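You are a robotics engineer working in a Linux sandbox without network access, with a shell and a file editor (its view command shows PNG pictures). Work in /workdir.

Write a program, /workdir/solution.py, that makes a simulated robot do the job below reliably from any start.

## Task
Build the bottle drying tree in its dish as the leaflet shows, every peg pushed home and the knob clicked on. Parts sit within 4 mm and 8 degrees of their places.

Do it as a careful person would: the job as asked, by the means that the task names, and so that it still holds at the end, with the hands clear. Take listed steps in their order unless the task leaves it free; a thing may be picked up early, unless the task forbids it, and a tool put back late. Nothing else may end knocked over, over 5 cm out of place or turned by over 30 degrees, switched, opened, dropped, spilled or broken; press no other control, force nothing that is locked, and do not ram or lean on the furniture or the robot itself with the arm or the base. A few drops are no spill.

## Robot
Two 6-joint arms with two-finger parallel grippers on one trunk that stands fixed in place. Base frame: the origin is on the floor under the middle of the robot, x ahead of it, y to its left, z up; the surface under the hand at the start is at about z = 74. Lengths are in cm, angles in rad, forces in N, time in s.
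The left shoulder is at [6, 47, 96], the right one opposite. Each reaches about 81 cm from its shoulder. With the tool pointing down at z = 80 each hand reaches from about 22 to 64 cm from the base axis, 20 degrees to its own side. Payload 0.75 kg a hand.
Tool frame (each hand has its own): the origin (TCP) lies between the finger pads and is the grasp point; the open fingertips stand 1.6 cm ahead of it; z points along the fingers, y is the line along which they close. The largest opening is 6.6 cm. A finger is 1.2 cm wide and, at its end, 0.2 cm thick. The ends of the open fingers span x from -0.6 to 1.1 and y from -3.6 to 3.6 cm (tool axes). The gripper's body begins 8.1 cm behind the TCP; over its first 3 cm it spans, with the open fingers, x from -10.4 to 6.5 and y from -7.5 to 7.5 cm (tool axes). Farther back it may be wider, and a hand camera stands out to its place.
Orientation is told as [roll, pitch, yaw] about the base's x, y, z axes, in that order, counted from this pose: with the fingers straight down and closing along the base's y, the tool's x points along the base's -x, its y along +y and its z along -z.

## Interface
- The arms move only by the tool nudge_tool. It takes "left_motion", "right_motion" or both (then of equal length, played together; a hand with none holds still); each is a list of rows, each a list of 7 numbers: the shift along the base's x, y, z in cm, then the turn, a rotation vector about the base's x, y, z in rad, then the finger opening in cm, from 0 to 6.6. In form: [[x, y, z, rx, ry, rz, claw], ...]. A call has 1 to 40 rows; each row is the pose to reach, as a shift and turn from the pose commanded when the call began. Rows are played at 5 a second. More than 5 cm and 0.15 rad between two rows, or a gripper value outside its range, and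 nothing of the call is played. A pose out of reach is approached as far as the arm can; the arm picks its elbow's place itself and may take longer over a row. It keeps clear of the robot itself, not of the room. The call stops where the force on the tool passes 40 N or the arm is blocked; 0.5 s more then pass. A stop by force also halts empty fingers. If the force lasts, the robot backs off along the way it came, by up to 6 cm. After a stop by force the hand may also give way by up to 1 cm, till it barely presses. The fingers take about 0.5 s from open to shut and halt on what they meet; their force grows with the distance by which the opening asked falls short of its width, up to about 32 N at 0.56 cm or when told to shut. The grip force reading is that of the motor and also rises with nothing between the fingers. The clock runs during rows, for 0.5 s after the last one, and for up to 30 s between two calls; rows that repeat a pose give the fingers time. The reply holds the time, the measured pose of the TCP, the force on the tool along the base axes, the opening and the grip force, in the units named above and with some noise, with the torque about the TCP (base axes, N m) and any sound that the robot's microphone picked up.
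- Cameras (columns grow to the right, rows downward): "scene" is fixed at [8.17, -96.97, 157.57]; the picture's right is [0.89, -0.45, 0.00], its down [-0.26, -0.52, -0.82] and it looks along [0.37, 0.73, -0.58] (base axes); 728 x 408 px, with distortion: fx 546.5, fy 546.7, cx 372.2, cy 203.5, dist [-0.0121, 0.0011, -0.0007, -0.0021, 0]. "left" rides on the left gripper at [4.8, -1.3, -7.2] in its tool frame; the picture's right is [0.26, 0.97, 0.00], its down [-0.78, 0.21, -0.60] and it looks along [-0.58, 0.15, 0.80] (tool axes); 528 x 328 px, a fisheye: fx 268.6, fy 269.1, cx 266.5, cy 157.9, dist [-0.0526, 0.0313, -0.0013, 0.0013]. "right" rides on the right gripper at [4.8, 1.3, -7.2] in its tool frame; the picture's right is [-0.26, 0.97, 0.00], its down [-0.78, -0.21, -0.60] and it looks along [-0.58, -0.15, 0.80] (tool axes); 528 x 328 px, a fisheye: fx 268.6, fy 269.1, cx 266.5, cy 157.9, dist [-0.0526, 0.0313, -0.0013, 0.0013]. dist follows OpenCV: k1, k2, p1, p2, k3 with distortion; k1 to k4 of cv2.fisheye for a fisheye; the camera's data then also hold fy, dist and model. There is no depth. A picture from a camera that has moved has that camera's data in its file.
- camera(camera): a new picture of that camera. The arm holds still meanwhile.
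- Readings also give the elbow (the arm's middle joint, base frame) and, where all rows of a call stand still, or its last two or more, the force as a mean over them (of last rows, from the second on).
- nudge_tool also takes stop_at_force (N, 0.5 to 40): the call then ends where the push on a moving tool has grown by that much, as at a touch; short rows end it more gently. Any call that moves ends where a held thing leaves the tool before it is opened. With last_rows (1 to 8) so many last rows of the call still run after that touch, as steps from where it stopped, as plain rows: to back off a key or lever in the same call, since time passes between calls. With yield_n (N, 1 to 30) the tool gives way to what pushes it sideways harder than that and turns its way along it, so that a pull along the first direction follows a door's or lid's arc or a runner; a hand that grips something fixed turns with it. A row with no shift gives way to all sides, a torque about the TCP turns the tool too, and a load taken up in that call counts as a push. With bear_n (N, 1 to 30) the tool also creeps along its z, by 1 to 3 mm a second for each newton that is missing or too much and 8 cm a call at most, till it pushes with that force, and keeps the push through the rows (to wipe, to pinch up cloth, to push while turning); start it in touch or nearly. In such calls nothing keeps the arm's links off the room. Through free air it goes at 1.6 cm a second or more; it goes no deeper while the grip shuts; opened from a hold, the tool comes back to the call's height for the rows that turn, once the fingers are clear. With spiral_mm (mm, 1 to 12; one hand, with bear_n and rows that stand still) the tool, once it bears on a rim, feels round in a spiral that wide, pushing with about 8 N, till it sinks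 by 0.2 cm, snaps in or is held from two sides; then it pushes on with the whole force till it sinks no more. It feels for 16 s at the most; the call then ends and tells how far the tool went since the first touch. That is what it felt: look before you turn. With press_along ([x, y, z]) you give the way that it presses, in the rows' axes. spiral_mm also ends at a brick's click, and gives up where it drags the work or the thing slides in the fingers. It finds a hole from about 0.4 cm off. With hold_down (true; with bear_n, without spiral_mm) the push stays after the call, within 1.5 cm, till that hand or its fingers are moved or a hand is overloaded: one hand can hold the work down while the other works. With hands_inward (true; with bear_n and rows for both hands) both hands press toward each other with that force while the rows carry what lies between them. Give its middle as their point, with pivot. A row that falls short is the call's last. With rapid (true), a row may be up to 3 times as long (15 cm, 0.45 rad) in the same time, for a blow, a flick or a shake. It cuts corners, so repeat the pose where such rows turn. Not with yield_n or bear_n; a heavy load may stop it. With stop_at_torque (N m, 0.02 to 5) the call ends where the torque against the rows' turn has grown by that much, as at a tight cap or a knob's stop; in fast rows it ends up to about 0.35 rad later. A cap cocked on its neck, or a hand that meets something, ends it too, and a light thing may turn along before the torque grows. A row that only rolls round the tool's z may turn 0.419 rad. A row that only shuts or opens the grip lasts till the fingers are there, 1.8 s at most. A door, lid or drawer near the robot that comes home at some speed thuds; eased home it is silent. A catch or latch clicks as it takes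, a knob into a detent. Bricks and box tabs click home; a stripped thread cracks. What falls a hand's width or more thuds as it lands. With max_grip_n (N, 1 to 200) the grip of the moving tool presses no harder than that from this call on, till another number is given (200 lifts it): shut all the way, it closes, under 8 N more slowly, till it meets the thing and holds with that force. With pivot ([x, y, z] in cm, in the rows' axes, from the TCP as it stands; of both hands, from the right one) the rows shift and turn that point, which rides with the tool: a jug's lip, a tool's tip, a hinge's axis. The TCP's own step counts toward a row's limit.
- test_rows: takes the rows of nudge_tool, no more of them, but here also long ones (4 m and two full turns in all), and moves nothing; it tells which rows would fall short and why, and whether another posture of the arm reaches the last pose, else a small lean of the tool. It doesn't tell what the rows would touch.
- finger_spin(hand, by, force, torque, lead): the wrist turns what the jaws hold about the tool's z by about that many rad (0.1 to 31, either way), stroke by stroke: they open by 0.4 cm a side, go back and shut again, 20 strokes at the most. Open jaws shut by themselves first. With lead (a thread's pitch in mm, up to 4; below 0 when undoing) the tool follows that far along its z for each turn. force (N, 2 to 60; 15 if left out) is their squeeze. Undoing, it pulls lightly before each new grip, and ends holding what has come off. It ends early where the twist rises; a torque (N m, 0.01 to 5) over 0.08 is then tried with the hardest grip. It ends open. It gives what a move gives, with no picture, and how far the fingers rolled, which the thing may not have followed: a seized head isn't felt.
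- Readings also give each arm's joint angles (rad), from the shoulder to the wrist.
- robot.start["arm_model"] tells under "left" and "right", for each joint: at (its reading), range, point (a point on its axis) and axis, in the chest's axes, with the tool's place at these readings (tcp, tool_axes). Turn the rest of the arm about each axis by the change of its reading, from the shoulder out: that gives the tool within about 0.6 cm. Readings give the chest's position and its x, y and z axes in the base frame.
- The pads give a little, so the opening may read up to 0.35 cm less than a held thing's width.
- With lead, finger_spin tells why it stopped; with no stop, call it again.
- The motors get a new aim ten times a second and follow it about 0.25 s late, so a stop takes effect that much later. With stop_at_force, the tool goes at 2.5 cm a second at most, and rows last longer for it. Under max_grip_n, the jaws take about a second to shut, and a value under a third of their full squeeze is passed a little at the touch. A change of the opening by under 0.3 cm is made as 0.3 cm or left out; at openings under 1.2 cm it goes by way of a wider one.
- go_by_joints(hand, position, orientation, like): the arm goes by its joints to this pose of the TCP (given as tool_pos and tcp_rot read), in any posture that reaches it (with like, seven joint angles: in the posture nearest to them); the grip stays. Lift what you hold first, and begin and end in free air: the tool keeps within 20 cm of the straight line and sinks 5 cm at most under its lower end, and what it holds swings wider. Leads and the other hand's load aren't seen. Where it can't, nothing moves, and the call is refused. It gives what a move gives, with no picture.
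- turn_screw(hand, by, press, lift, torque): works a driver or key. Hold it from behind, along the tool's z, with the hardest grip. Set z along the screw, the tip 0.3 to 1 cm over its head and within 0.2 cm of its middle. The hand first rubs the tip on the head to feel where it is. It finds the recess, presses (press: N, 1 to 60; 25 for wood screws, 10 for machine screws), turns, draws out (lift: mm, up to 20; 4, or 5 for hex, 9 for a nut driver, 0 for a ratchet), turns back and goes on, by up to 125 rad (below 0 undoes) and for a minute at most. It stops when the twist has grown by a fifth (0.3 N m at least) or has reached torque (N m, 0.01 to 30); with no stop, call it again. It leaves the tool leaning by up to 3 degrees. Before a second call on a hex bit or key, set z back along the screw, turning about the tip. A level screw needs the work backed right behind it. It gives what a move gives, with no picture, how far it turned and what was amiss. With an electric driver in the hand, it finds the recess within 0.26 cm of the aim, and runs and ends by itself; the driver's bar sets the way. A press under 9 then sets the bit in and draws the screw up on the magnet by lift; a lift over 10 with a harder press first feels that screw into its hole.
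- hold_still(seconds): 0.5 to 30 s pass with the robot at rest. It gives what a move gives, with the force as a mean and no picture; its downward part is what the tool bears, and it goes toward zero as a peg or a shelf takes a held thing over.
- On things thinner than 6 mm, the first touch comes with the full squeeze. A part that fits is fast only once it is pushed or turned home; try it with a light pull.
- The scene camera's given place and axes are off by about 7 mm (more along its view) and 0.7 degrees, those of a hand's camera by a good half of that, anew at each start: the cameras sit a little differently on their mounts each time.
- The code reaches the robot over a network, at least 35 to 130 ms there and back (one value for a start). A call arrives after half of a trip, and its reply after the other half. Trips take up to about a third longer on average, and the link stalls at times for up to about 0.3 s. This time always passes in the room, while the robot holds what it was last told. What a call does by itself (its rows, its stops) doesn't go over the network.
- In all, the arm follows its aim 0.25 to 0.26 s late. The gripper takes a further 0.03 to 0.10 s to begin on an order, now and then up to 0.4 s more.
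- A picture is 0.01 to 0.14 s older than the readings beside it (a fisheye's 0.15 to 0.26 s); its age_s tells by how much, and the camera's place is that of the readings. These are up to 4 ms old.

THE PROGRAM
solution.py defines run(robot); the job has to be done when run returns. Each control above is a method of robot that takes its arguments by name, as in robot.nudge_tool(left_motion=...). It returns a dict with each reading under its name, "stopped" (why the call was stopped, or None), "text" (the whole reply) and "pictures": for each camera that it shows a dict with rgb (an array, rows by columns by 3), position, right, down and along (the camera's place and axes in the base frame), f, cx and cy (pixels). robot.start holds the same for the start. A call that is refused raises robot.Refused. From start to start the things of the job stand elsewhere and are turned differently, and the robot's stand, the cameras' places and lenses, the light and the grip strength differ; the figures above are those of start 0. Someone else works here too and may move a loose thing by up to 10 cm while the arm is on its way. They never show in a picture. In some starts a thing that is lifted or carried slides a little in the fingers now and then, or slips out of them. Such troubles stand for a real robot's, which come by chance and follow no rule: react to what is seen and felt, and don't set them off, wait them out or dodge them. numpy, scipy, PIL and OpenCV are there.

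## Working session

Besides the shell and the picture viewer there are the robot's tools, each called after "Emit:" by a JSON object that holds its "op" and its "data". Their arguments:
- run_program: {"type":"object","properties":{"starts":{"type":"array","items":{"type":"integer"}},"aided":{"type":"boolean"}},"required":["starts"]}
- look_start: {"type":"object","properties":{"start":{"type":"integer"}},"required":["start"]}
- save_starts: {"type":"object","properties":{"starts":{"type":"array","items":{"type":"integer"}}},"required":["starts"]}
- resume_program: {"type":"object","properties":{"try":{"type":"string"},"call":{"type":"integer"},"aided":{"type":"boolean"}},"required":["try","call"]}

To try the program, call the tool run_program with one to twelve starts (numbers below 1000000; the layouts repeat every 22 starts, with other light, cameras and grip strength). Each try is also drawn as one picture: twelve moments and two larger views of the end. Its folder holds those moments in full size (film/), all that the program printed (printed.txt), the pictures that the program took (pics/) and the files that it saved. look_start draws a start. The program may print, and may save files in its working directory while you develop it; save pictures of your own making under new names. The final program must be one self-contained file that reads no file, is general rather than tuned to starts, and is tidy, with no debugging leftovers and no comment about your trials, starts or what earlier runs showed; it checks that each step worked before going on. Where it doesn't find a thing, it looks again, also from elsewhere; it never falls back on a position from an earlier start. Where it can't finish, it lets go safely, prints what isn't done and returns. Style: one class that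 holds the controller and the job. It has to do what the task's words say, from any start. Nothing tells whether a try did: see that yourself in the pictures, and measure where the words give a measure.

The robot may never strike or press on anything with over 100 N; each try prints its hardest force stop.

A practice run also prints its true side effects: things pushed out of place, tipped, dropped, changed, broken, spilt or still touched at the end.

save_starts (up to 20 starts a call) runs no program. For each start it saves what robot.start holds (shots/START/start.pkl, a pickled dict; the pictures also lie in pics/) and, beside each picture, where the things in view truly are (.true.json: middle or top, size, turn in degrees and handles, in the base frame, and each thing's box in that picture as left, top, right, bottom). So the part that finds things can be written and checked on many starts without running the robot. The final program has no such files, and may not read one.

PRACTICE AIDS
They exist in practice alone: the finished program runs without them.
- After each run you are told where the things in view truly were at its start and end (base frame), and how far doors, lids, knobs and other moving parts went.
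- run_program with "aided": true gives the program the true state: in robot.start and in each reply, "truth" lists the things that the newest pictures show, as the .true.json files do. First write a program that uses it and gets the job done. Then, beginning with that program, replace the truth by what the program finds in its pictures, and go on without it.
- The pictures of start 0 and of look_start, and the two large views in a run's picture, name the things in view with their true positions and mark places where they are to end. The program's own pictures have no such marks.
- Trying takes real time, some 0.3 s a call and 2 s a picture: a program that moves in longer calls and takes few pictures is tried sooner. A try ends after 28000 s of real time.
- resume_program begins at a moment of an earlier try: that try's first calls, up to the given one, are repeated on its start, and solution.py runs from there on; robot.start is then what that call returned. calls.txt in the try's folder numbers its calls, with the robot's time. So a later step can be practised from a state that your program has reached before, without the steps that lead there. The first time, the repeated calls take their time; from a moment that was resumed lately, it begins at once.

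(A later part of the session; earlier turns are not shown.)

View /workdir/v/a.png

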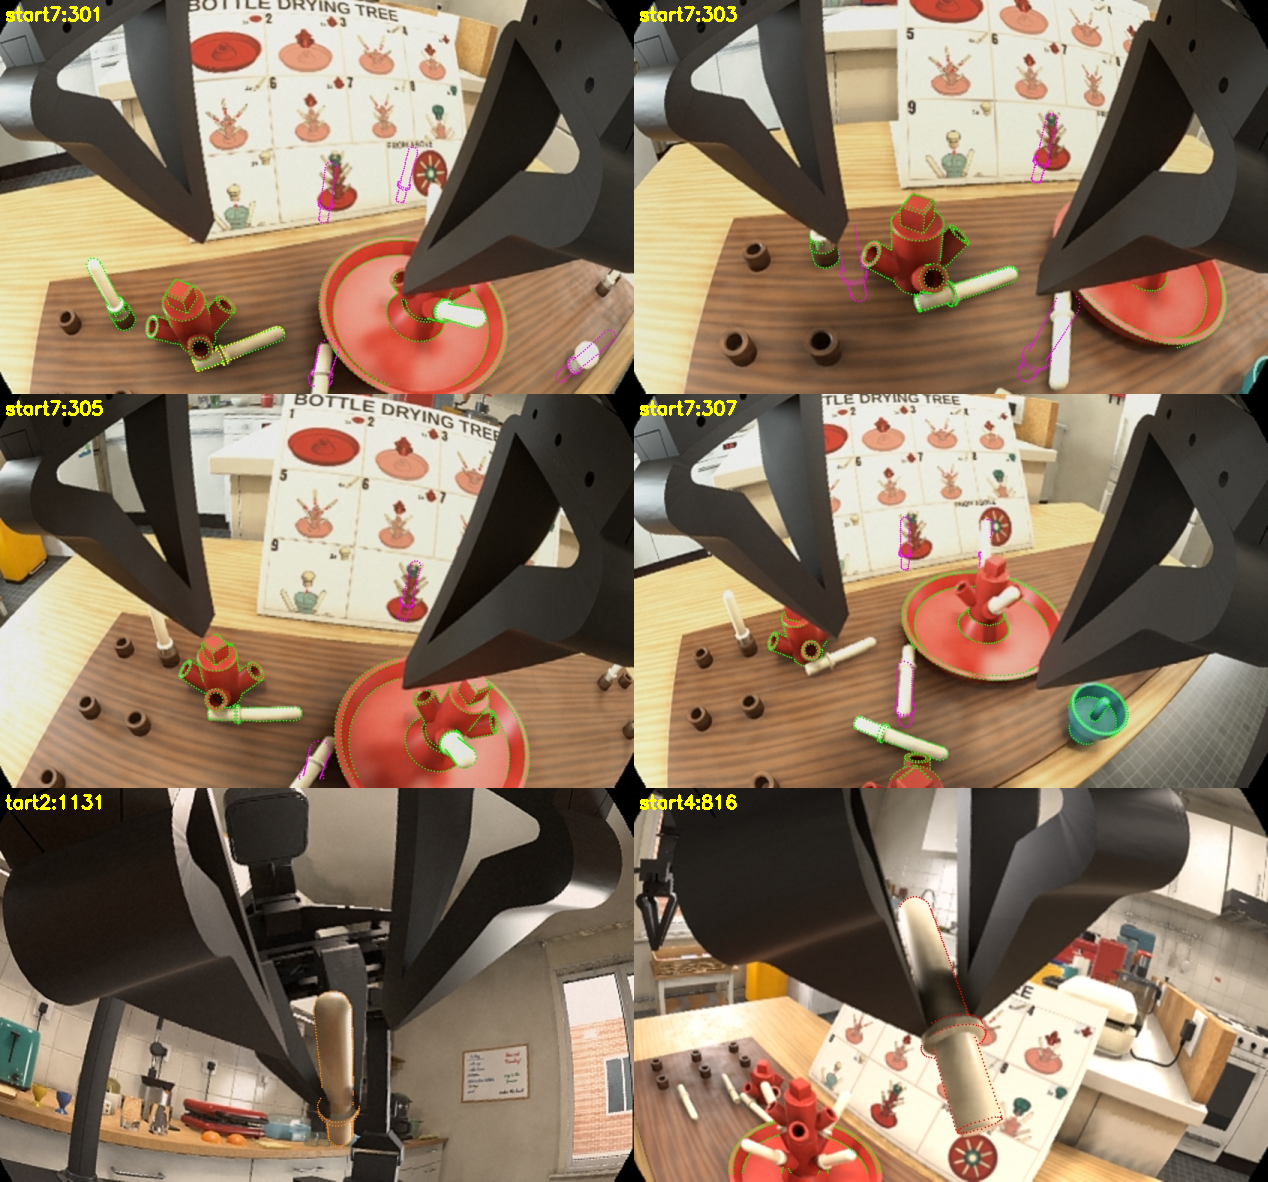

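```bash
cd /workdir; ls; wc -l src/*; cat build.sh
```

```text
__pycache__
a1.py
an1.py
base.py
build.sh
cal1.py
cal2.py
cal3.py
cal4.pkl
cal4.py
cal5.py
cal6.py
cal7.py
cal8.py
cal9.py
d1.txt
d2.txt
dry.py
e1.py
e2.py
e3.py
e4.py
ed.py
geo.py
kin.py
layouts.py
mo.py
old
ov
ov.py
p1.py
p2.py
ph.py
ph1.pkl
ph1.txt
ph2.pkl
ph2.txt
ph3.py
pics
rp.py
runs
shots
solution.py
src
st1.py
start0
t.py
t1.py
t2.py
t3.py
v
vis.py
x.py
x1.py
x2.py
x3.py
x4.py
x5.py
x6.py
x7.py
x8.py
x9.py
xl.py
   369 src/00_head.py
   236 src/10_arms.py
   160 src/15_room.py
   403 src/20_eyes.py
   224 src/25_survey.py
   347 src/30_hands.py
   163 src/35_plans.py
   154 src/40_job.py
   157 src/dev.py
     6 src/zz_run.py
  2219 total
#!/bin/bash
cd /workdir; if [ -z "$1" ]; then cat src/[0-9]*.py src/zz_run.py > solution.py; else cat src/[0-9]*.py src/dev.py "$@" > solution.py; fi; python3 -m py_compile solution.py
```

```bash
cd /workdir; cat src/00_head.py
```

```text
"""Builds the bottle drying tree: three hubs with four pegs each, the cup and the knob.

Lengths are in cm, angles in rad and forces in N. Poses are 4 x 4 matrices in the base frame.
"""
from itertools import product
from types import SimpleNamespace as Record

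import cv2
import numpy as np
from scipy.spatial.distance import cdist
from scipy.spatial.transform import Rotation

HANDS = ("left", "right")
UP = np.array([0.0, 0.0, 1.0])
FINGERS_DOWN = np.diag([-1.0, 1.0, -1.0])
QUARTER = np.pi / 2
STILL = np.eye(4)

# The arms.
JOINT_SIGN = {"left": -1.0, "right": 1.0}
UPPER_ARM = np.array([5.955, 0.0, 30.0])
FOREARM = 30.0
HAND_LENGTH = 19.97
JOINT_LOW = np.array([-3.0, -1.75, 0.5, -2.95, 0.16, -2.95])
JOINT_HIGH = np.array([3.0, 1.17, 3.0, 2.95, 2.12, 2.95])
DEAD_BAND = np.array([0.006, 0.012, 0.010, 0.002, 0.005, 0.006])
DITHER = DEAD_BAND * [1, 1, -1, 1, 1, 1]
TREMBLE = (1.3, 1.3, -1.2, -1.2, 1.0, 1.0, -0.8, -0.8, 0.0)
TRIM_GAIN = np.array([0.5, 0.5, 0.45, 0.3, 0.4, 0.3])
SAG = np.array([0.0, 4.2e-4, 2.8e-4, 1e-3, 0.0, 0.0])
STIFFNESS = np.array([7000, 26000, 22000, 3000, 7500, 2000])
NO_PUSH = np.zeros(3)
OPEN = 6.6
PAD = np.array([0.3, 0.0, 0.8])

# The room that things take up, as balls (x, y, z, radius).
FINGER_BALLS = np.array([(0, 0.1, 1.3, 0.35), (0.75, 0.1, 1.3, 0.35), (-0.2, 0.3, 0.3, 0.45), (0.7, 0.3, 0.3, 0.45),
                         (-0.5, 0.7, -1, 0.7), (0.7, 0.7, -1, 0.7), (-0.8, 1.2, -2.4, 0.9), (0.8, 1.2, -2.4, 0.9),
                         (-0.8, 3, -4.3, 1.4), (0.8, 3, -4.3, 1.4), (-1, 1.4, -4.5, 1.3), (1, 1.4, -4.5, 1.3),
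                         (0, 2.4, -6.8, 2.5)])
BODY_BALLS = np.array([(0, -4.5, -10.2, 3), (0, 4.5, -10.2, 3), (0, 0, -11.5, 4), (4.7, -1, -9, 2.3), (4.7, 1, -9, 2.3),
                       (-7.8, 0, -10.2, 3), (-4.5, 0, -12, 3.3), (0, 0, -16, 3.8)])
PLATFORM = np.array([18.2, 83.3])
LEAFLET_SLANT = 0.45

# The kit.
BOARD = 75.0
POST_HALF = 0.8
POST_HEIGHT = 1.62
DISH_SEAT = 2.6
HUB_SEAT = 5.38
CUP_SEAT = 3.5
SOCKET_SLANT = 0.715
SOCKET_MOUTH = np.array([3.21, 0.0, 3.42])
PEG_LENGTH = 8.2
PEG_COLLAR = 2.3
SOCKET_DEPTH = 1.9
HOLE_HALF = 0.85
STACK = ("dish", "hub", "hub", "hub", "cup", "knob")

# How each kind is handled: the height at which it is gripped, with which leans of the hand and which opening, the
# width that the grip then reads, and how far the hand backs off; the way that the part goes onto its seat, and
# the pushes for that.
LEANS = (0.0, 0.17, 0.35, 0.5, 0.65, 0.8, 1.0)
STROKE_LEANS = LEANS + (0.73, 0.87)
FALLEN_LEANS = (0.65, 0.8, 1.0, 1.15, 1.3, 1.45)
LYING = 0.7
KIT = {
    "dish": Record(count=1),
    "peg": Record(count=12, height=4.1, leans=LEANS[:4], opening=3.2, width=1.05, retreat=7.0,
                  way=2.0, pushes=range(3, 25, 3)),
    "hub": Record(count=3, height=6.65, leans=LEANS, opening=2.9, width=1.49, retreat=4.5,
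                  way=1.6, pushes=(0, 2, 4)),
    "cup": Record(count=1, height=4.1, leans=LEANS, opening=2.6, width=0.85, retreat=4.5,
                  way=1.6, pushes=(0, 2, 4)),
    "knob": Record(count=1, height=2.3, leans=LEANS, opening=4.4, width=2.87, retreat=5.0,
                   way=1.3, pushes=range(3, 34, 3)),
    "holder": Record(count=12),
}
# Grips on a lying peg and on one that the other hand holds: the lean, the shift along the peg and the cost. Only a
# grip from the tip serves to push the peg home; one near the plug leaves room for that.
CROSSWISE = [(side * (QUARTER + slant), shift, cost + abs(slant)) for side in (1, -1) for slant in (-0.6, -0.3, 0, 0.3, 0.6)
             for shift, cost in ((-2.95, 0.3), (-0.6, 0.0), (0.6, 2.0), (1.8, 2.2), (2.9, 2.4))]
TAKING_OVER = ([(lean, shift, shift) for lean in (0.0, 0.35) for shift in (0.0, 1.0, 1.7)]
               + [(lean, -2.95, 8.0) for lean in (1.6, 2.1, -1.6, -2.1)])
NARROW = 2.4
ENTERED = 0.24
FIRM = 0.7
HOME = 0.3
KEY_PLAY = 0.05
RISE = (0.0, 0.6, 1.0)
PAIR_HEADINGS = np.radians(np.arange(60, 121, 10))
PEG_SPINS = np.linspace(-1.2, 1.2, 7)
PLAY = {"hub": [0.006, 0.006, 0.035, 0.05, 0.05, 0.02], "cup": [0.006, 0.006, 0.001, 0.05, 0.05, 0.02],
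        "peg": [0.015, 0.015, 0.001, 0.04, 0.04, 0.1], "knob": [0.015, 0.015, 0.001, 0.04, 0.04, 0.1]}
# The tries at a seat: how far aside each one aims, and the push under which the part has to enter.
FEELERS = (((0, 0), 6), ((0, 0), 6), ((0, 0), 9), ((0.22, 0), 9), ((-0.22, 0), 9), ((0, 0.22), 9), ((0, -0.22), 9),
           ((0, 0), 15))


def unit(v):
    v = np.asarray(v, float)
    return v / np.linalg.norm(v)


def sideways(vector, direction):
    return np.linalg.norm(np.cross(vector, direction))


def turn(vector):
    return cv2.Rodrigues(np.asarray(vector, float))[0]


def turn_of(matrix):
    return Rotation.from_matrix(matrix).as_rotvec()


def about_y(angle):
    c, s = np.cos(angle), np.sin(angle)
    return np.array([[c, 0.0, s], [0.0, 1.0, 0.0], [-s, 0.0, c]])


def about_z(angle):
    c, s = np.cos(angle), np.sin(angle)
    return np.array([[c, -s, 0.0], [s, c, 0.0], [0.0, 0.0, 1.0]])


def pose(rotation=np.eye(3), place=(0.0, 0.0, 0.0)):
    frame = np.eye(4)
    frame[:3, :3], frame[:3, 3] = rotation, place
    return frame


def inverse(frame):
    return pose(frame[:3, :3].T, -frame[:3, :3].T @ frame[:3, 3])


def carry(frame, points):
    return np.asarray(points, float) @ frame[:3, :3].T + frame[:3, 3]


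def shifted(frame, shift):
    return pose(frame[:3, :3], frame[:3, 3] + shift)


def nudged(frame, twist):
    """The frame turned about its own origin by twist[:3] and shifted by twist[3:]."""
    return pose(turn(twist[:3]) @ frame[:3, :3], frame[:3, 3] + twist[3:])


def twist_between(start, end):
    return np.r_[turn_of(end[:3, :3] @ start[:3, :3].T), end[:3, 3] - start[:3, 3]]


def heading(frame):
    return np.arctan2(frame[1, 0], frame[0, 0])


def tilt_of(frame):
    return np.arccos(np.clip(frame[2, 2], -1, 1))


def wrapped(angle, period=2 * np.pi):
    return (angle + period / 2) % period - period / 2


def hand_turn(yaw, lean=0.0):
    """Fingers down, then leant to point outwards along the heading yaw."""
    return about_z(yaw) @ about_y(-lean) @ FINGERS_DOWN


def raised(frame, height):
    """The frame shifted along its own z."""
    return shifted(frame, frame[:3, 2] * height)


def spun(frame, angle):
    """The frame turned about its own z."""
    return frame @ pose(about_z(angle))


def swing_about(frame, angle):
    """The motion that turns things about the plumb line through a frame's origin."""
    return pose(about_z(angle), frame[:3, 3] - about_z(angle) @ frame[:3, 3])


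def hold_on(kind, lean, yaw=0.0, shift=0.0):
    """The tool's pose in the frame of a part that it grips; a hub is gripped by the flats of its post."""
    yaw, ahead = (yaw + QUARTER / 2, 0.35 * lean) if kind == "hub" else (yaw, 0.0)
    rotation = hand_turn(yaw, lean)
    return pose(rotation, about_z(yaw) @ [ahead, 0, KIT[kind].height + shift] - rotation @ PAD)


def crosswise(part, hold):
    return part.kind == "peg" and hold[2, 2] > -0.75


def lever(arm):
    """The matrix that gives the twist at the end of a lever arm from that at its root."""
    return np.block([[np.eye(3), np.zeros((3, 3))], [np.cross(np.eye(3), arm).T, np.eye(3)]])


def both(rotation):
    """The matrix that turns both halves of a twist."""
    return np.kron(np.eye(2), rotation)


def fan(doubt, step):
    """Angles to either side that cover a doubt."""
    angles = np.arange(0, min(3 * doubt, 0.8) + 1e-6, step)
    return np.r_[-angles[:0:-1], angles]


def placed(frame, balls):
    return np.c_[carry(frame, balls[:, :3]), balls[:, 3]]


def gap_between(balls, others):
    return (cdist(balls[:, :3], others[:, :3]) - balls[:, 3:] - others[:, 3]).min(initial=np.inf)


def shadowed(points, balls):
    """Which points lie in or behind one of the balls, seen from the origin."""
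    ranges = np.linalg.norm(points, axis=1)[:, None]
    ahead = points @ balls[:, :3].T / ranges
    return ((ahead > 0) & (ahead < ranges) & ((balls[:, :3] ** 2).sum(1) - ahead ** 2 < balls[:, 3] ** 2)).any(1)


def ring(count, radius, height, size):
    return [(radius * np.cos(a), radius * np.sin(a), height, size) for a in np.arange(count) * 2 * np.pi / count]


def lathe(profile, rings, outlines, frame=np.eye(4), dome=None):
    """A solid of revolution; rings and outlines number the corners and sides that show as edges.

    A dome on its top is given by its radius, its rise, its middle's height and the latitude at which it begins.
    """
    if dome:
        radius, rise, height, first = dome
        profile = profile + [(radius * np.cos(a), height + rise * np.sin(a)) for a in np.linspace(first, QUARTER, 20)]
    profile = np.array(profile, float)
    low = profile[:, 1].min() - 0.1
    polygon = np.vstack([profile, profile[::-1] * [-1, 1]])
    cells = np.round((polygon + [0.2, -low]) * 50).astype(np.int32)
    section = np.zeros((cells[:, 1].max() + 5, cells[:, 0].max() + 5), np.uint8)
    cv2.fillPoly(section, [cells], 1)
    section = cv2.erode(section, np.ones((3, 3), np.uint8))[:, 10:] > 0
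    return Record(round=True, profile=profile, rings=rings, outlines=outlines, frame=frame, dome=dome,
                  low=low, section=section)


def square_post(height, yaw):
    return Record(round=False, frame=pose(about_z(yaw), UP * height))


def contains(solid, points):
    x, y, z = np.moveaxis(carry(inverse(solid.frame), points), -1, 0)
    if solid.round:
        rows, columns = solid.section.shape
        return solid.section[np.clip(((z - solid.low) * 50 + 0.5).astype(int), 0, rows - 1),
                             np.minimum((np.hypot(x, y) * 50 + 0.5).astype(int), columns - 1)]
    side = np.maximum(abs(x), abs(y))
    return ((side < POST_HALF - 0.02) & (z > -0.1) & (z < POST_HEIGHT - 0.02)
            & (side + z < POST_HALF + POST_HEIGHT - 0.18))


def edges(solid, eye, step):
    """Points on the creases of a solid and on its outline from the eye, with their tangents."""
    eye = carry(inverse(solid.frame), eye)
    points, tangents = [], []

    def line(a, b, tangent):
        count = max(1, int(np.linalg.norm(b - a) / step))
        points.append(a + (np.arange(count)[:, None] + 0.5) / count * (b - a))
        tangents.append(np.tile(tangent, (count, 1)))

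    if solid.round:
        for r, z in solid.profile[list(solid.rings)]:
            a = np.linspace(0, 2 * np.pi, int(np.clip(2 * np.pi * r / step, 10, 140)), endpoint=False)
            points.append(np.c_[r * np.cos(a), r * np.sin(a), np.full(len(a), z)])
            tangents.append(np.c_[-np.sin(a), np.cos(a), np.zeros(len(a))])
        for k in solid.outlines:
            (r0, z0), (r1, z1) = solid.profile[k:k + 2]
            out, up = unit([z1 - z0, r0 - r1])
            cosine = (out * r0 + up * (z0 - eye[2])) / (out * np.hypot(*eye[:2]) + 1e-9)
            if abs(cosine) < 0.97:
                for side in (-1, 1):
                    spin = about_z(np.arctan2(eye[1], eye[0]) + side * np.arccos(cosine))
                    line(spin @ [r0, 0, z0], spin @ [r1, 0, z1], spin @ [-up, 0, out])
        if solid.dome:
            radius, rise, height, first = solid.dome
            scale = np.array([radius, radius, rise])
            sight = (eye - height * UP) / scale
            a = np.linspace(0, 2 * np.pi, int(2 * np.pi * radius / step), endpoint=False)
            spokes = np.c_[np.cos(a), np.sin(a)] @ np.linalg.svd(sight[None])[2][1:]
            rim = sight / (sight @ sight) + spokes * np.sqrt(max(1 - 1 / (sight @ sight), 0))
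            points.append((rim * scale + height * UP)[rim[:, 2] > np.sin(first)])
            tangents.append(np.cross(unit(sight), spokes)[rim[:, 2] > np.sin(first)] * scale / radius)
    else:
        h, top, neck = POST_HALF, POST_HALF - 0.15, POST_HEIGHT - 0.15
        for k in range(4):
            spin = about_z(k * QUARTER)
            for a, b in (([h, -h, 0], [h, h, 0]), ([h, h, 0], [h, h, neck]),
                         ([h, -h, neck], [h, h, neck]),
                         ([top, -top, POST_HEIGHT], [top, top, POST_HEIGHT])):
                line(spin @ a, spin @ b, unit(spin @ b - spin @ a))
    if not points:
        return np.zeros((0, 3)), np.zeros((0, 3))
    return carry(solid.frame, np.vstack(points)), np.vstack(tangents) @ solid.frame[:3, :3].T


def hole_edges(_):
    """Points round the square hole in a cup's underside, with their tangents."""
    side = np.c_[np.full(12, HOLE_HALF), np.linspace(-0.7, 0.7, 12), np.zeros(12)]
    spins = [about_z(k * QUARTER) for k in range(4)]
    return np.vstack([side @ spin.T for spin in spins]), np.repeat([spin[:, 1] for spin in spins], 12, axis=0)


def socket_frame(k):
    """The mouth of a hub's socket in the hub's frame, z pointing out of it."""
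    return pose(about_z(k * QUARTER)) @ pose(about_y(SOCKET_SLANT), SOCKET_MOUTH)


SHAPES = {
    "dish": [lathe([(0, 0), (8.6, 0), (9.48, 2.31), (8.96, 2.31), (8.05, 0.79), (3.0, 0.79), (2.03, DISH_SEAT),
                    (0, DISH_SEAT)], (2, 3, 4, 5, 6), (1, 5)), square_post(DISH_SEAT, 0.0)],
    "hub": [lathe([(0, 0), (1.7, 0), (1.7, HUB_SEAT - 0.03), (0, HUB_SEAT - 0.03)], (1, 2), (1,)),
            square_post(HUB_SEAT, QUARTER / 2)]
           + [lathe([(0, -3), (0.92, -3), (0.92, 0), (0.61, 0), (0.61, -2), (0, -2)], (2, 3), (1,),
                    socket_frame(k)) for k in range(4)],
    "peg": [lathe([(0, 0), (0.56, 0), (0.56, PEG_COLLAR), (0.875, PEG_COLLAR), (0.875, 2.6), (0.6, 2.6)],
                  (1, 3, 4), (1, 5), dome=(0.6, 0.6, PEG_LENGTH - 0.6, 0))],
    "holder": [lathe([(0.7, 0), (1.07, 0), (1.07, 1.55), (0.7, 1.55), (0.7, 0)], (1, 2), (1,))],
    "cup": [lathe([(0, 0), (1.7, 0), (1.7, 1.9), (2.7, 2.0), (2.98, 3.78), (2.72, 3.78), (2.48, 2.22), (0.49, 2.22),
                   (0.49, 4.7), (0.4, 4.8), (0, 4.8)], (1, 4, 5, 6, 7, 9), (1, 3, 7))],
    "knob": [lathe([(0, 0), (0.99, 0), (0.99, 1.37)], (1,), (1,), dome=(1.5, 1.255, 2.31, -0.85))],
}

BALLS = {
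    "dish": np.array(ring(32, 8.6, 1.4, 1.1) + [(0, 0, 1.2, 2.4), (0, 0, 3.3, 1.1)]),
    "hub": np.array(ring(4, 2.8, 2.95, 1.15) + [(0, 0, 1.5, 1.8), (0, 0, 3.8, 1.8), (0, 0, 6.1, 1.1)]),
    "peg": np.array([(0, 0, z, 0.65) for z in np.linspace(0.6, 7.6, 9)] + [(0, 0, 2.45, 0.85)]),
    "holder": np.array([(0, 0, 0.8, 1.25)]),
    "cup": np.array(ring(10, 2.2, 3.0, 0.9) + [(0, 0, 1.4, 1.8), (0, 0, 4.2, 0.65)]),
    "knob": np.array([(0, 0, 0.9, 1.1), (0, 0, 2.2, 1.5)]),
}

# Seeing.
WOBBLE = 0.002
GAMMA = 2.2
GAZE = unit([-0.25, 0.0, 1.0])
SIGHT_STEPS = np.r_[0.08, 0.16, 0.26, np.arange(0.4, 4, 0.14), np.arange(4, 19, 0.3)]
BOUNDS = {"dish": (1.5, 9.5), "hub": (3.5, 4.2), "peg": (4.1, 4.3), "holder": (0.8, 1.4), "cup": (2.6, 3.4),
          "knob": (1.9, 2.2)}
FOOTPRINT = {"dish": 9.4, "hub": 3.2, "peg": 1.1, "holder": 1.1, "cup": 2.6, "knob": 1.4}
COLOUR = {"dish": "red", "hub": "red", "peg": "pale", "cup": "teal", "knob": "pale"}
CONVINCING = 0.72
# How a standing part and a fallen one stand out: rings (height, radius) within it, and the gap to a ring around it.
STANDING = {"dish": ([(1.0, 7.5), (1.0, 4.0)], 3.5), "hub": ([(1.0, 1.2), (3.0, 1.2), (5.0, 1.2)], 3.5),
            "cup": ([(3.6, 2.2), (2.5, 1.0)], 1.6), "knob": ([(2.3, 0.9)], 1.3),
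            "peg": ([(3.0, 0.2), (4.5, 0.2), (6.0, 0.2), (7.5, 0.2)], 1.1)}
FALLEN = {"hub": ([(2.5, 1.2)], 3.8), "cup": ([(2.3, 1.2)], 2.8), "knob": ([(1.3, 0.8)], 1.8), "peg": ([(0.7, 0.2)], 1.1)}
# The tilts in which a part comes to rest, be it on its side or across the board's edge.
TILTS = {"hub": (1.15, 2.1), "cup": (0.37, 1.1, 1.4), "knob": (1.35,), "peg": (0.0, 1.62)}
CIRCUIT = ((0.0, 0.2, 21), (0.8, 0.4, 16), (-0.6, 0.5, 14), (0.2, 0.0, 12))
DISH_GUESSES = ((46, 0), (38, 8), (38, -8), (54, 8), (54, -8))
BOARD_SPOTS = ((45, -30), (45, 30), (30, -14), (30, 14), (54, -16), (54, 16), (28, 0), (32, -34), (32, 34),
               (56, -36), (56, 36), (42, -14), (42, 14), (60, 0), (22, -20), (22, 20), (44, -44), (44, 44))
SHOW_PLACES = np.array(list(product((30, 37), (-8, 0, 8), (104, 110))), float)
```

```bash
cd /workdir; cat src/10_arms.py src/15_room.py
```

```text
def rests(kind):
    """The poses in which a part may have come to rest with its middle over the origin."""
    frames, (middle, radius) = [], BOUNDS[kind]
    for tilt in TILTS[kind]:
        rotation = about_y(tilt) @ about_z(QUARTER / 2 * (kind == "hub"))
        lowest = (BALLS[kind][:, :3] @ rotation[2] - BALLS[kind][:, 3]).min()
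        frame = pose(rotation, [-middle * np.sin(tilt), 0, -lowest])
        yaws = np.linspace(0, 2 * np.pi, int(11 * radius * np.sin(tilt)) + 1, endpoint=False)
        frames += [pose(about_z(yaw)) @ frame for yaw in yaws]
    return frames


class Trouble(Exception):
    """A step that did not work."""


class TreeBuilder:
    """Controls both arms, keeps track of the parts, and does the job."""

    def __init__(self, robot):
        self.robot = robot
        self.reading = robot.start
        self.clicked = False
        self.arms = {hand: self.new_arm(hand, 21 * k) for k, hand in enumerate(HANDS)}
        kinds = [kind for kind, entry in KIT.items() for _ in range(entry.count)]
        self.parts = [self.new_part(kind, 42 + 6 * k) for k, kind in enumerate(kinds)]
        self.dish = self.parts[0]
        self.built = []
        self.site = None
        self.lag = 0.0
        self.barred = 0
        self.idle = 0
        spread = np.r_[0.012, 0.015, 0.02, 0.035, 0.035, 0.035, [WOBBLE] * 6, [0.006] * 3, [0.4] * 3, 0.3, 0.3, 0.5]
        self.doubt = np.diag(np.r_[spread, spread, np.zeros(6 * len(kinds))] ** 2)

    def new_arm(self, hand, slot):
        """errors: joint offsets, their passing wobble, the camera's turn and shift, the base's shift."""
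        start = self.robot.start
        shoulder = np.add(start["chest position"], start["arm_model"][hand]["point"][1])
        tool = self.read_pose(hand)
        return Record(name=hand, slot=slot, shoulder=shoulder, sign=JOINT_SIGN[hand], aim=tool,
                      mount=inverse(tool) @ self.given_camera(start["pictures"][hand]), errors=np.zeros(21),
                      seen_at=None, pads_seen=[], knows_fingers=False, calibrated=False, trim=np.zeros(6),
                      opening=OPEN, load=None, way_out=None)

    @staticmethod
    def new_part(kind, slot):
        """state: missing, glimpsed (from one place), loose, held or built. astray: it may have fallen over."""
        return Record(slot=slot, kind=kind, state="missing", frame=np.eye(4), seen_from=None, misses=0, sought=False,
                      astray=kind == "cup", rack=kind == "peg", keyed=kind == "hub", parent=None, seat=None,
                      proud=0.0, pressings=0)

    def other(self, arm):
        return self.arms["left" if arm.name == "right" else "right"]

    # ---------------------------------------------------------------- kinematics

    @staticmethod
    def chain(arm, q):
        """The tool's pose, and each joint's axis and a point on it."""
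        waist = about_z(arm.sign * q[0])
        upper = waist @ about_y(q[1])
        fore = upper @ about_y(q[2])
        roll = fore @ about_z(arm.sign * q[3])
        hand = roll @ about_y(q[4])
        elbow = arm.shoulder + upper @ UPPER_ARM
        wrist = elbow + FOREARM * fore[:, 2]
        tool = pose(hand @ about_z(arm.sign * q[5]), wrist + HAND_LENGTH * hand[:, 2])
        axes = np.array([arm.sign * UP, waist[:, 1], waist[:, 1], arm.sign * fore[:, 2], roll[:, 1],
                         arm.sign * hand[:, 2]])
        return tool, axes, np.array([arm.shoulder, arm.shoulder, elbow, wrist, wrist, wrist])

    def jacobian(self, arm, q, point=None):
        """Turn and shift of a point of the tool for each joint's motion."""
        tool, axes, pivots = self.chain(arm, q)
        point = tool[:3, 3] if point is None else point
        return np.vstack([axes.T, np.cross(axes, point - pivots).T])

    @staticmethod
    def solve(arm, tool):
        """Joint angles for a pose, elbow up; a pose beyond reach gives the stretched arm."""
        wrist = tool[:3, 3] - HAND_LENGTH * tool[:3, 2] - arm.shoulder
        upper, kink = np.linalg.norm(UPPER_ARM), np.arctan2(UPPER_ARM[0], UPPER_ARM[2])
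        bend = np.arccos(np.clip((wrist @ wrist - upper ** 2 - FOREARM ** 2) / (2 * upper * FOREARM), -1, 1))
        waist = np.arctan2(wrist[1], wrist[0])
        lift = (np.arctan2(np.hypot(*wrist[:2]), wrist[2]) - kink
                - np.arctan2(FOREARM * np.sin(bend), upper + FOREARM * np.cos(bend)))
        rest = (about_z(waist) @ about_y(lift + bend + kink)).T @ tool[:3, :3]
        return np.array([arm.sign * waist, lift, bend + kink, arm.sign * np.arctan2(rest[1, 2], rest[0, 2]),
                         np.arccos(np.clip(rest[2, 2], -1, 1)), arm.sign * np.arctan2(rest[2, 1], -rest[2, 0])])

    def joints_for(self, arm, tool):
        """The joint readings at which the tool truly has this pose."""
        return self.solve(arm, shifted(tool, -arm.errors[18:])) - arm.errors[:6] - arm.errors[6:12]

    def true_tool(self, arm, q):
        return shifted(self.chain(arm, q + arm.errors[:6] + arm.errors[6:12])[0], arm.errors[18:])

    def read_pose(self, hand):
        angles = Rotation.from_euler("xyz", self.reading[hand + "_tcp_rot"]).as_matrix()
        return pose(angles @ FINGERS_DOWN, self.reading[hand + "_tool_pos"])

    def joints(self, arm):
        return self.solve(arm, self.read_pose(arm.name))

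    def tool(self, arm):
        return self.true_tool(arm, self.joints(arm))

    def width(self, arm):
        return self.reading[arm.name + "_width"]

    # ---------------------------------------------------------------- motion

    def note(self, reply):
        """Keeps the newest readings, and whether the knob was last heard to go on or to come off."""
        self.reading, heard = reply, str(reply.get("heard"))
        self.clicked = (self.clicked or "snap" in heard or "click" in heard) and "pop" not in heard

    def play(self, paths, **options):
        """Plays joint aims, given for each hand's name, as rows. False if the call was cut short."""
        count = max(len(path) for path in paths.values())
        for first in range(0, count, 40):
            rows, aims = {}, {}
            for hand, path in paths.items():
                arm, rows[hand + "_motion"] = self.arms[hand], []
                for k in range(first, min(count, first + 40)):
                    aims[hand] = self.chain(arm, path[min(k, len(path) - 1)])[0]
                    twist = twist_between(arm.aim, aims[hand]).tolist()
                    rows[hand + "_motion"].append(twist[3:] + twist[:3] + [float(arm.opening)])
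            self.note(self.robot.nudge_tool(**rows, **options))
            for hand in paths:
                self.arms[hand].aim = aims[hand]
            if self.reading["stopped"] or "out of reach" in self.reading["text"]:
                for hand in paths:
                    self.take_aim(self.arms[hand])
                return False
        return True

    def take_aim(self, arm):
        """Makes the commanded pose known by sending the arm to where it is."""
        q = self.joints(arm)
        arm.aim = self.chain(arm, self.aim_for(arm, q))[0]
        angles = Rotation.from_matrix(arm.aim[:3, :3] @ FINGERS_DOWN).as_euler("xyz")
        try:
            self.note(self.robot.go_by_joints(hand=arm.name, position=arm.aim[:3, 3].tolist(),
                                              orientation=angles.tolist(), like=np.insert(q, 2, 0).tolist()))
        except self.robot.Refused:
            arm.aim = self.read_pose(arm.name)

    def aimed(self, arm):
        return self.solve(arm, arm.aim)

    def between(self, arm, start, end, pace):
        """Joint aims from start to end, the start left out, with rows of at most pace cm."""
        count = int(abs(end - start).max() / 0.15) + 1
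        while True:
            path = [start + (end - start) * k / count for k in range(count + 1)]
            tools = [self.chain(arm, q)[0] for q in path]
            twists = np.array([twist_between(a, b) for a, b in zip(tools, tools[1:])])
            excess = max(np.linalg.norm(twists[:, :3], axis=1).max() * 28,
                         np.linalg.norm(twists[:, 3:], axis=1).max()) / pace
            if excess <= 1:
                return path[1:]
            count = max(count + 1, int(count * excess))

    def perform(self, paths):
        """Plays joint aims and checks that the arms got through with what they hold."""
        complete = self.play(paths)
        for arm in self.arms.values():
            if arm.load and self.width(arm) < KIT[arm.load.part.kind].width / 2:
                self.lose(arm)
                raise Trouble("a part slipped out of the fingers")
        if not complete:
            raise Trouble("an arm was stopped on its way")

    def through(self, aims, pace=3.5):
        """Moves through joint aims, given for each hand's name."""
        paths = {}
        for hand, stations in aims.items():
            path = [self.aimed(self.arms[hand])]
            for q in stations:
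                path += self.between(self.arms[hand], path[-1], q, pace)
            paths[hand] = path[1:] + path[-1:]
        self.perform(paths)

    def aim_for(self, arm, q, push=NO_PUSH):
        """The aim that holds the soft joints at q against their weight, with the tool pushing by a force."""
        tool, axes, pivots = self.chain(arm, q)
        weight = np.cross(axes, (tool[:3, 3] + pivots[3]) / 2 - pivots)[:, 2]
        return q + SAG * weight + arm.trim + np.cross(axes, tool[:3, 3] - pivots) @ push / STIFFNESS

    def leading(self, arm, tools):
        """Aims for closely spaced true poses; each joint's aim leads it by its friction."""
        q, aims = self.joints(arm), []
        stations = [self.joints_for(arm, tool) for tool in tools]
        ways = np.clip((self.aimed(arm) - self.aim_for(arm, q)) / DEAD_BAND, -1, 1)
        for previous, q in zip([q] + stations, stations):
            ways = np.clip(ways + (q - previous) / 0.004, -1, 1)
            aims.append(self.aim_for(arm, q) + DEAD_BAND * ways)
        return aims

    def slide(self, goals, step=1.0):
        """Moves tools along straight lines; goals are pairs of an arm and a true pose."""
        aims = {}
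        for arm, goal in goals:
            start = self.tool(arm)
            twist = twist_between(start, goal)
            count = int(max(np.linalg.norm(twist[3:]), 25 * np.linalg.norm(twist[:3])) / step) + 1
            aims[arm.name] = self.leading(arm, [nudged(start, twist * k / count) for k in range(1, count + 1)])
        self.through(aims)

    def shake(self, moves, sizes=TREMBLE):
        """Makes short moves (arm, true pose, push) with the aims trembling, which frees the joints of friction."""
        shares = np.minimum(np.arange(1, len(sizes) + 1) / (0.6 * len(sizes)), 1)
        paths = {}
        for arm, goal, push in moves:
            start, end = self.aimed(arm), self.aim_for(arm, self.joints_for(arm, goal), push)
            paths[arm.name] = [start + (end - start) * share + DITHER * size for share, size in zip(shares, sizes)]
        self.perform(paths)

    def inch(self, goals):
        """Makes a short step in free air, and trims the aims so that the next step like it is more exact."""
        self.shake([(arm, goal, NO_PUSH) for arm, goal in goals])
        for arm, goal in goals:
            arm.trim = np.clip(arm.trim + TRIM_GAIN * (self.joints_for(arm, goal) - self.joints(arm)), -0.03, 0.03)

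    def relax(self, arms):
        """Ends a push without pulling."""
        self.shake([(arm, self.tool(arm), NO_PUSH) for arm in arms], np.zeros(6))

    def grip(self, arms, opening):
        for arm in arms:
            arm.opening = opening
        self.play({arm.name: [self.aimed(arm)] * 2 for arm in arms})

    # ---------------------------------------------------------------- room

    def those(self, kind=None, *states):
        return [part for part in self.parts if kind in (None, part.kind) and part.state in states]

    def unfound(self):
        return [part for part in self.those(None, "missing", "glimpsed") if part.kind != "holder"]

    def lying(self, kind):
        return [part for part in self.those(kind, "loose") if tilt_of(part.frame) > LYING]

    def in_hand(self, arm):
        """The held part's pose in the tool's frame."""
        return self.true_mount(arm) @ arm.load.frame

    def place_of(self, part):
        for arm in self.arms.values():
            if arm.load and arm.load.part is part:
                return self.tool(arm) @ self.in_hand(arm)
        return part.frame

    def obstacles(self, skip=(), motion=STILL):
        """The balls of all standing parts, after a motion of the tree."""
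        balls = [np.zeros((0, 4))]
        for part in self.those(None, "glimpsed", "loose", "built"):
            frame = motion @ part.frame if part.state == "built" or part is self.dish else part.frame
            if part not in skip:
                balls += [placed(frame, BALLS[kind]) for kind in [part.kind] + ["holder"] * part.rack]
        return np.vstack(balls)

    def arm_balls(self, arm, q, opening, laden=False):
        tool, _, pivots = self.chain(arm, q + arm.errors[:6])
        finger = FINGER_BALLS + [0, opening / 2, 0, 0]
        balls = [finger, finger * [1, -1, 1, 1], BODY_BALLS]
        if laden and arm.load:
            balls.append(placed(self.in_hand(arm), BALLS[arm.load.part.kind]))
        forearm = np.c_[np.linspace(pivots[3], pivots[2], 6), np.full(6, 3.8)]
        return np.vstack([placed(tool, np.vstack(balls)), forearm]) + [*arm.errors[18:], 0]

    def headroom(self, balls, floor=BOARD):
        """The least distance of balls from the floor, the leaflet and the robot's platform."""
        x, _, z, radius = balls.T
        leaflet = (self.leaflet_foot() - x) * np.cos(LEAFLET_SLANT) + (z - BOARD) * np.sin(LEAFLET_SLANT)
        beyond = balls[:, [0, 2]] - PLATFORM
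        platform = np.linalg.norm(np.maximum(beyond, 0), axis=1) + np.minimum(beyond.max(1), 0)
        return (np.min([z - floor, leaflet, platform], 0) - radius).min()

    @staticmethod
    def strain(q):
        """Grows as the joints near their limits or the arm its full stretch."""
        margin = np.minimum(q - JOINT_LOW, JOINT_HIGH - q)
        return np.inf if margin.min() < 0 else (np.maximum(1 - margin / 0.45, 0) ** 2).sum() * 2

    def effort(self, arm, tools, opening, obstacles, least=0.25, floor=BOARD):
        """How awkward and how cramped the worst of these poses is; infinite if one cannot be taken."""
        joints = [self.joints_for(arm, tool) for tool in tools]
        strain = max(map(self.strain, joints))
        if strain == np.inf:
            return np.inf
        balls = np.vstack([self.arm_balls(arm, q, opening) for q in joints])
        gap = min(gap_between(balls, obstacles), self.headroom(balls, floor))
        if balls[:, 0].min() < PLATFORM[0] + 8:
            as_read = Record(**{**vars(arm), "errors": np.zeros(21)})
            gap = min([gap] + [self.headroom(self.arm_balls(as_read, q, opening), 0) for q in joints])
        return np.inf if gap < least else strain + 2 * max(1 - (gap - least) / 1.5, 0) ** 2

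    def safe_floor(self):
        """Hands keep above the tallest part while there is one whose place is not known."""
        return BOARD + (PEG_LENGTH if self.unfound() else 0)

    def parking(self, arm):
        return pose(hand_turn(0.3 * arm.sign), (28, -35 * arm.sign, 100))

    def route(self, arm, goal):
        """Joint angles that lead clear of everything to a pose, or None."""
        other = self.other(arm)
        theirs = self.arm_balls(other, self.joints(other), self.width(other), True) + [0, 0, 0, 1]
        obstacles, floor = np.vstack([self.obstacles(), theirs]), self.safe_floor()
        opening = max(arm.opening, self.width(arm))

        def gaps(q):
            balls = self.arm_balls(arm, q, opening, True)
            return np.array([gap_between(balls, obstacles), self.headroom(balls), (balls[:, 2] - balls[:, 3]).min() - floor])

        def moved(q, twist):
            return np.clip(self.joints_for(arm, nudged(self.true_tool(arm, q), twist)), JOINT_LOW, JOINT_HIGH)

        def lifted(q, height):
            inward = unit((arm.shoulder - self.true_tool(arm, q)[:3, 3]) * [1, 1, 0])
            return moved(q, np.r_[0, 0, 0, height * (UP + 0.3 * inward)])

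        start, end = self.joints(arm), self.joints_for(arm, goal)
        ends = [(self.true_tool(arm, q)[:3, 3], gaps(q) - 0.3) for q in (start, end)]

        def free(q, margin):
            """Each gap has to reach the margin, but may narrow towards an end that is cramped itself."""
            place, widening = self.true_tool(arm, q)[:3, 3], margin / np.array([12, 12, 3])
            needs = [least + widening * np.linalg.norm(place - point) for point, least in ends]
            return all(gaps(q) > np.minimum(np.minimum(*needs), margin))

        def passable(stations, margin):
            return all(free(q, margin) for a, b in zip(stations, stations[1:]) for q in self.between(arm, a, b, 1.5))

        detours = [[]] + [[lifted((start + end) / 2, height)] for height in (5, 10)]
        detours += [[lifted(start, a), lifted(end, b)]
                    for a, b in ((4, 4), (10, 4), (4, 10), (10, 10), (16, 5), (5, 16), (18, 18))]
        for detour in detours:
            if passable([start, *detour, end], 1.8):
                return [*detour, end]
        chance, paths = np.random.default_rng(0), ([[start]], [[end]])
        for k in range(600):
            own, theirs, margin = paths[k % 2], paths[1 - k % 2], max(1.8 - k / 300, 0.6)
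            path = own[chance.integers(len(own))]
            path = path + [moved(path[-1], chance.normal([0, 0, 0, -1, 0, 3], [0.12] * 3 + [3] * 3))]
            if passable(path[-2:], margin):
                own.append(path)
                rest = theirs[chance.integers(len(theirs))]
                if passable([path[-1], rest[-1]], margin):
                    return (path + rest[::-1])[::1 - 2 * (k % 2)][1:]
        return None

    def travel(self, arm, goal):
        """Moves to a pose through free air; the other arm, if it is idle, makes room there and on the way."""
        other = self.other(arm)
        room = gap_between(self.arm_balls(arm, self.joints_for(arm, goal), OPEN, True),
                           self.arm_balls(other, self.joints(other), OPEN, True))
        if other.way_out is not None:
            stations = self.route(arm, goal) if room > 0 else None
        else:
            stations = self.route(arm, goal) if room > 9 else None
        if stations is None and other.way_out is None:
            aside = self.route(other, self.parking(other))
            if aside:
                self.through({other.name: [self.aim_for(other, q) for q in aside]})
                stations = self.route(arm, goal)
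        if stations is None:
            raise Trouble("there is no free way for the arm")
        arm.trim *= np.exp(-abs(stations[-1] - self.joints(arm)).max())
        ways = np.clip((stations[-1] - [self.joints(arm), *stations][-2]) / 0.02, -1, 1)
        aims = [self.aim_for(arm, q) for q in stations]
        self.through({arm.name: aims[:-1] + [aims[-1] + DEAD_BAND * ways] * 2})

    def bearing(self, arm, point):
        return np.arctan2(*(point - arm.shoulder)[1::-1])

    def vantage(self, arm, target, swing, lean, distance, avoid):
        """A pose near the wanted one from which the hand's camera sees a place, or None."""
        obstacles, floor, best = np.vstack([self.obstacles(), *avoid]), self.safe_floor(), (np.inf, None)
        changes = sorted((abs(a) + 1.5 * abs(b) + 1.2 * c, a, b, c) for a in (0, 0.3, -0.3, 0.7, -0.7, 1.3, -1.3)
                         for b in (0, 0.2, -0.2, 0.45, -0.45) for c in (0, 0.3, 0.7, 1.2))
        for cost, a, b, c in changes:
            if cost >= best[0]:
                break
            rotation = hand_turn(self.bearing(arm, target) + swing + a, min(lean + b, 1.15))
            tool = pose(rotation, target - rotation @ GAZE * distance * (1 + c))
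            cost += 0.5 * self.effort(arm, [tool], OPEN, obstacles, 2.0, floor)
            if cost < best[0]:
                best = (cost, tool)
        return best[1]
```

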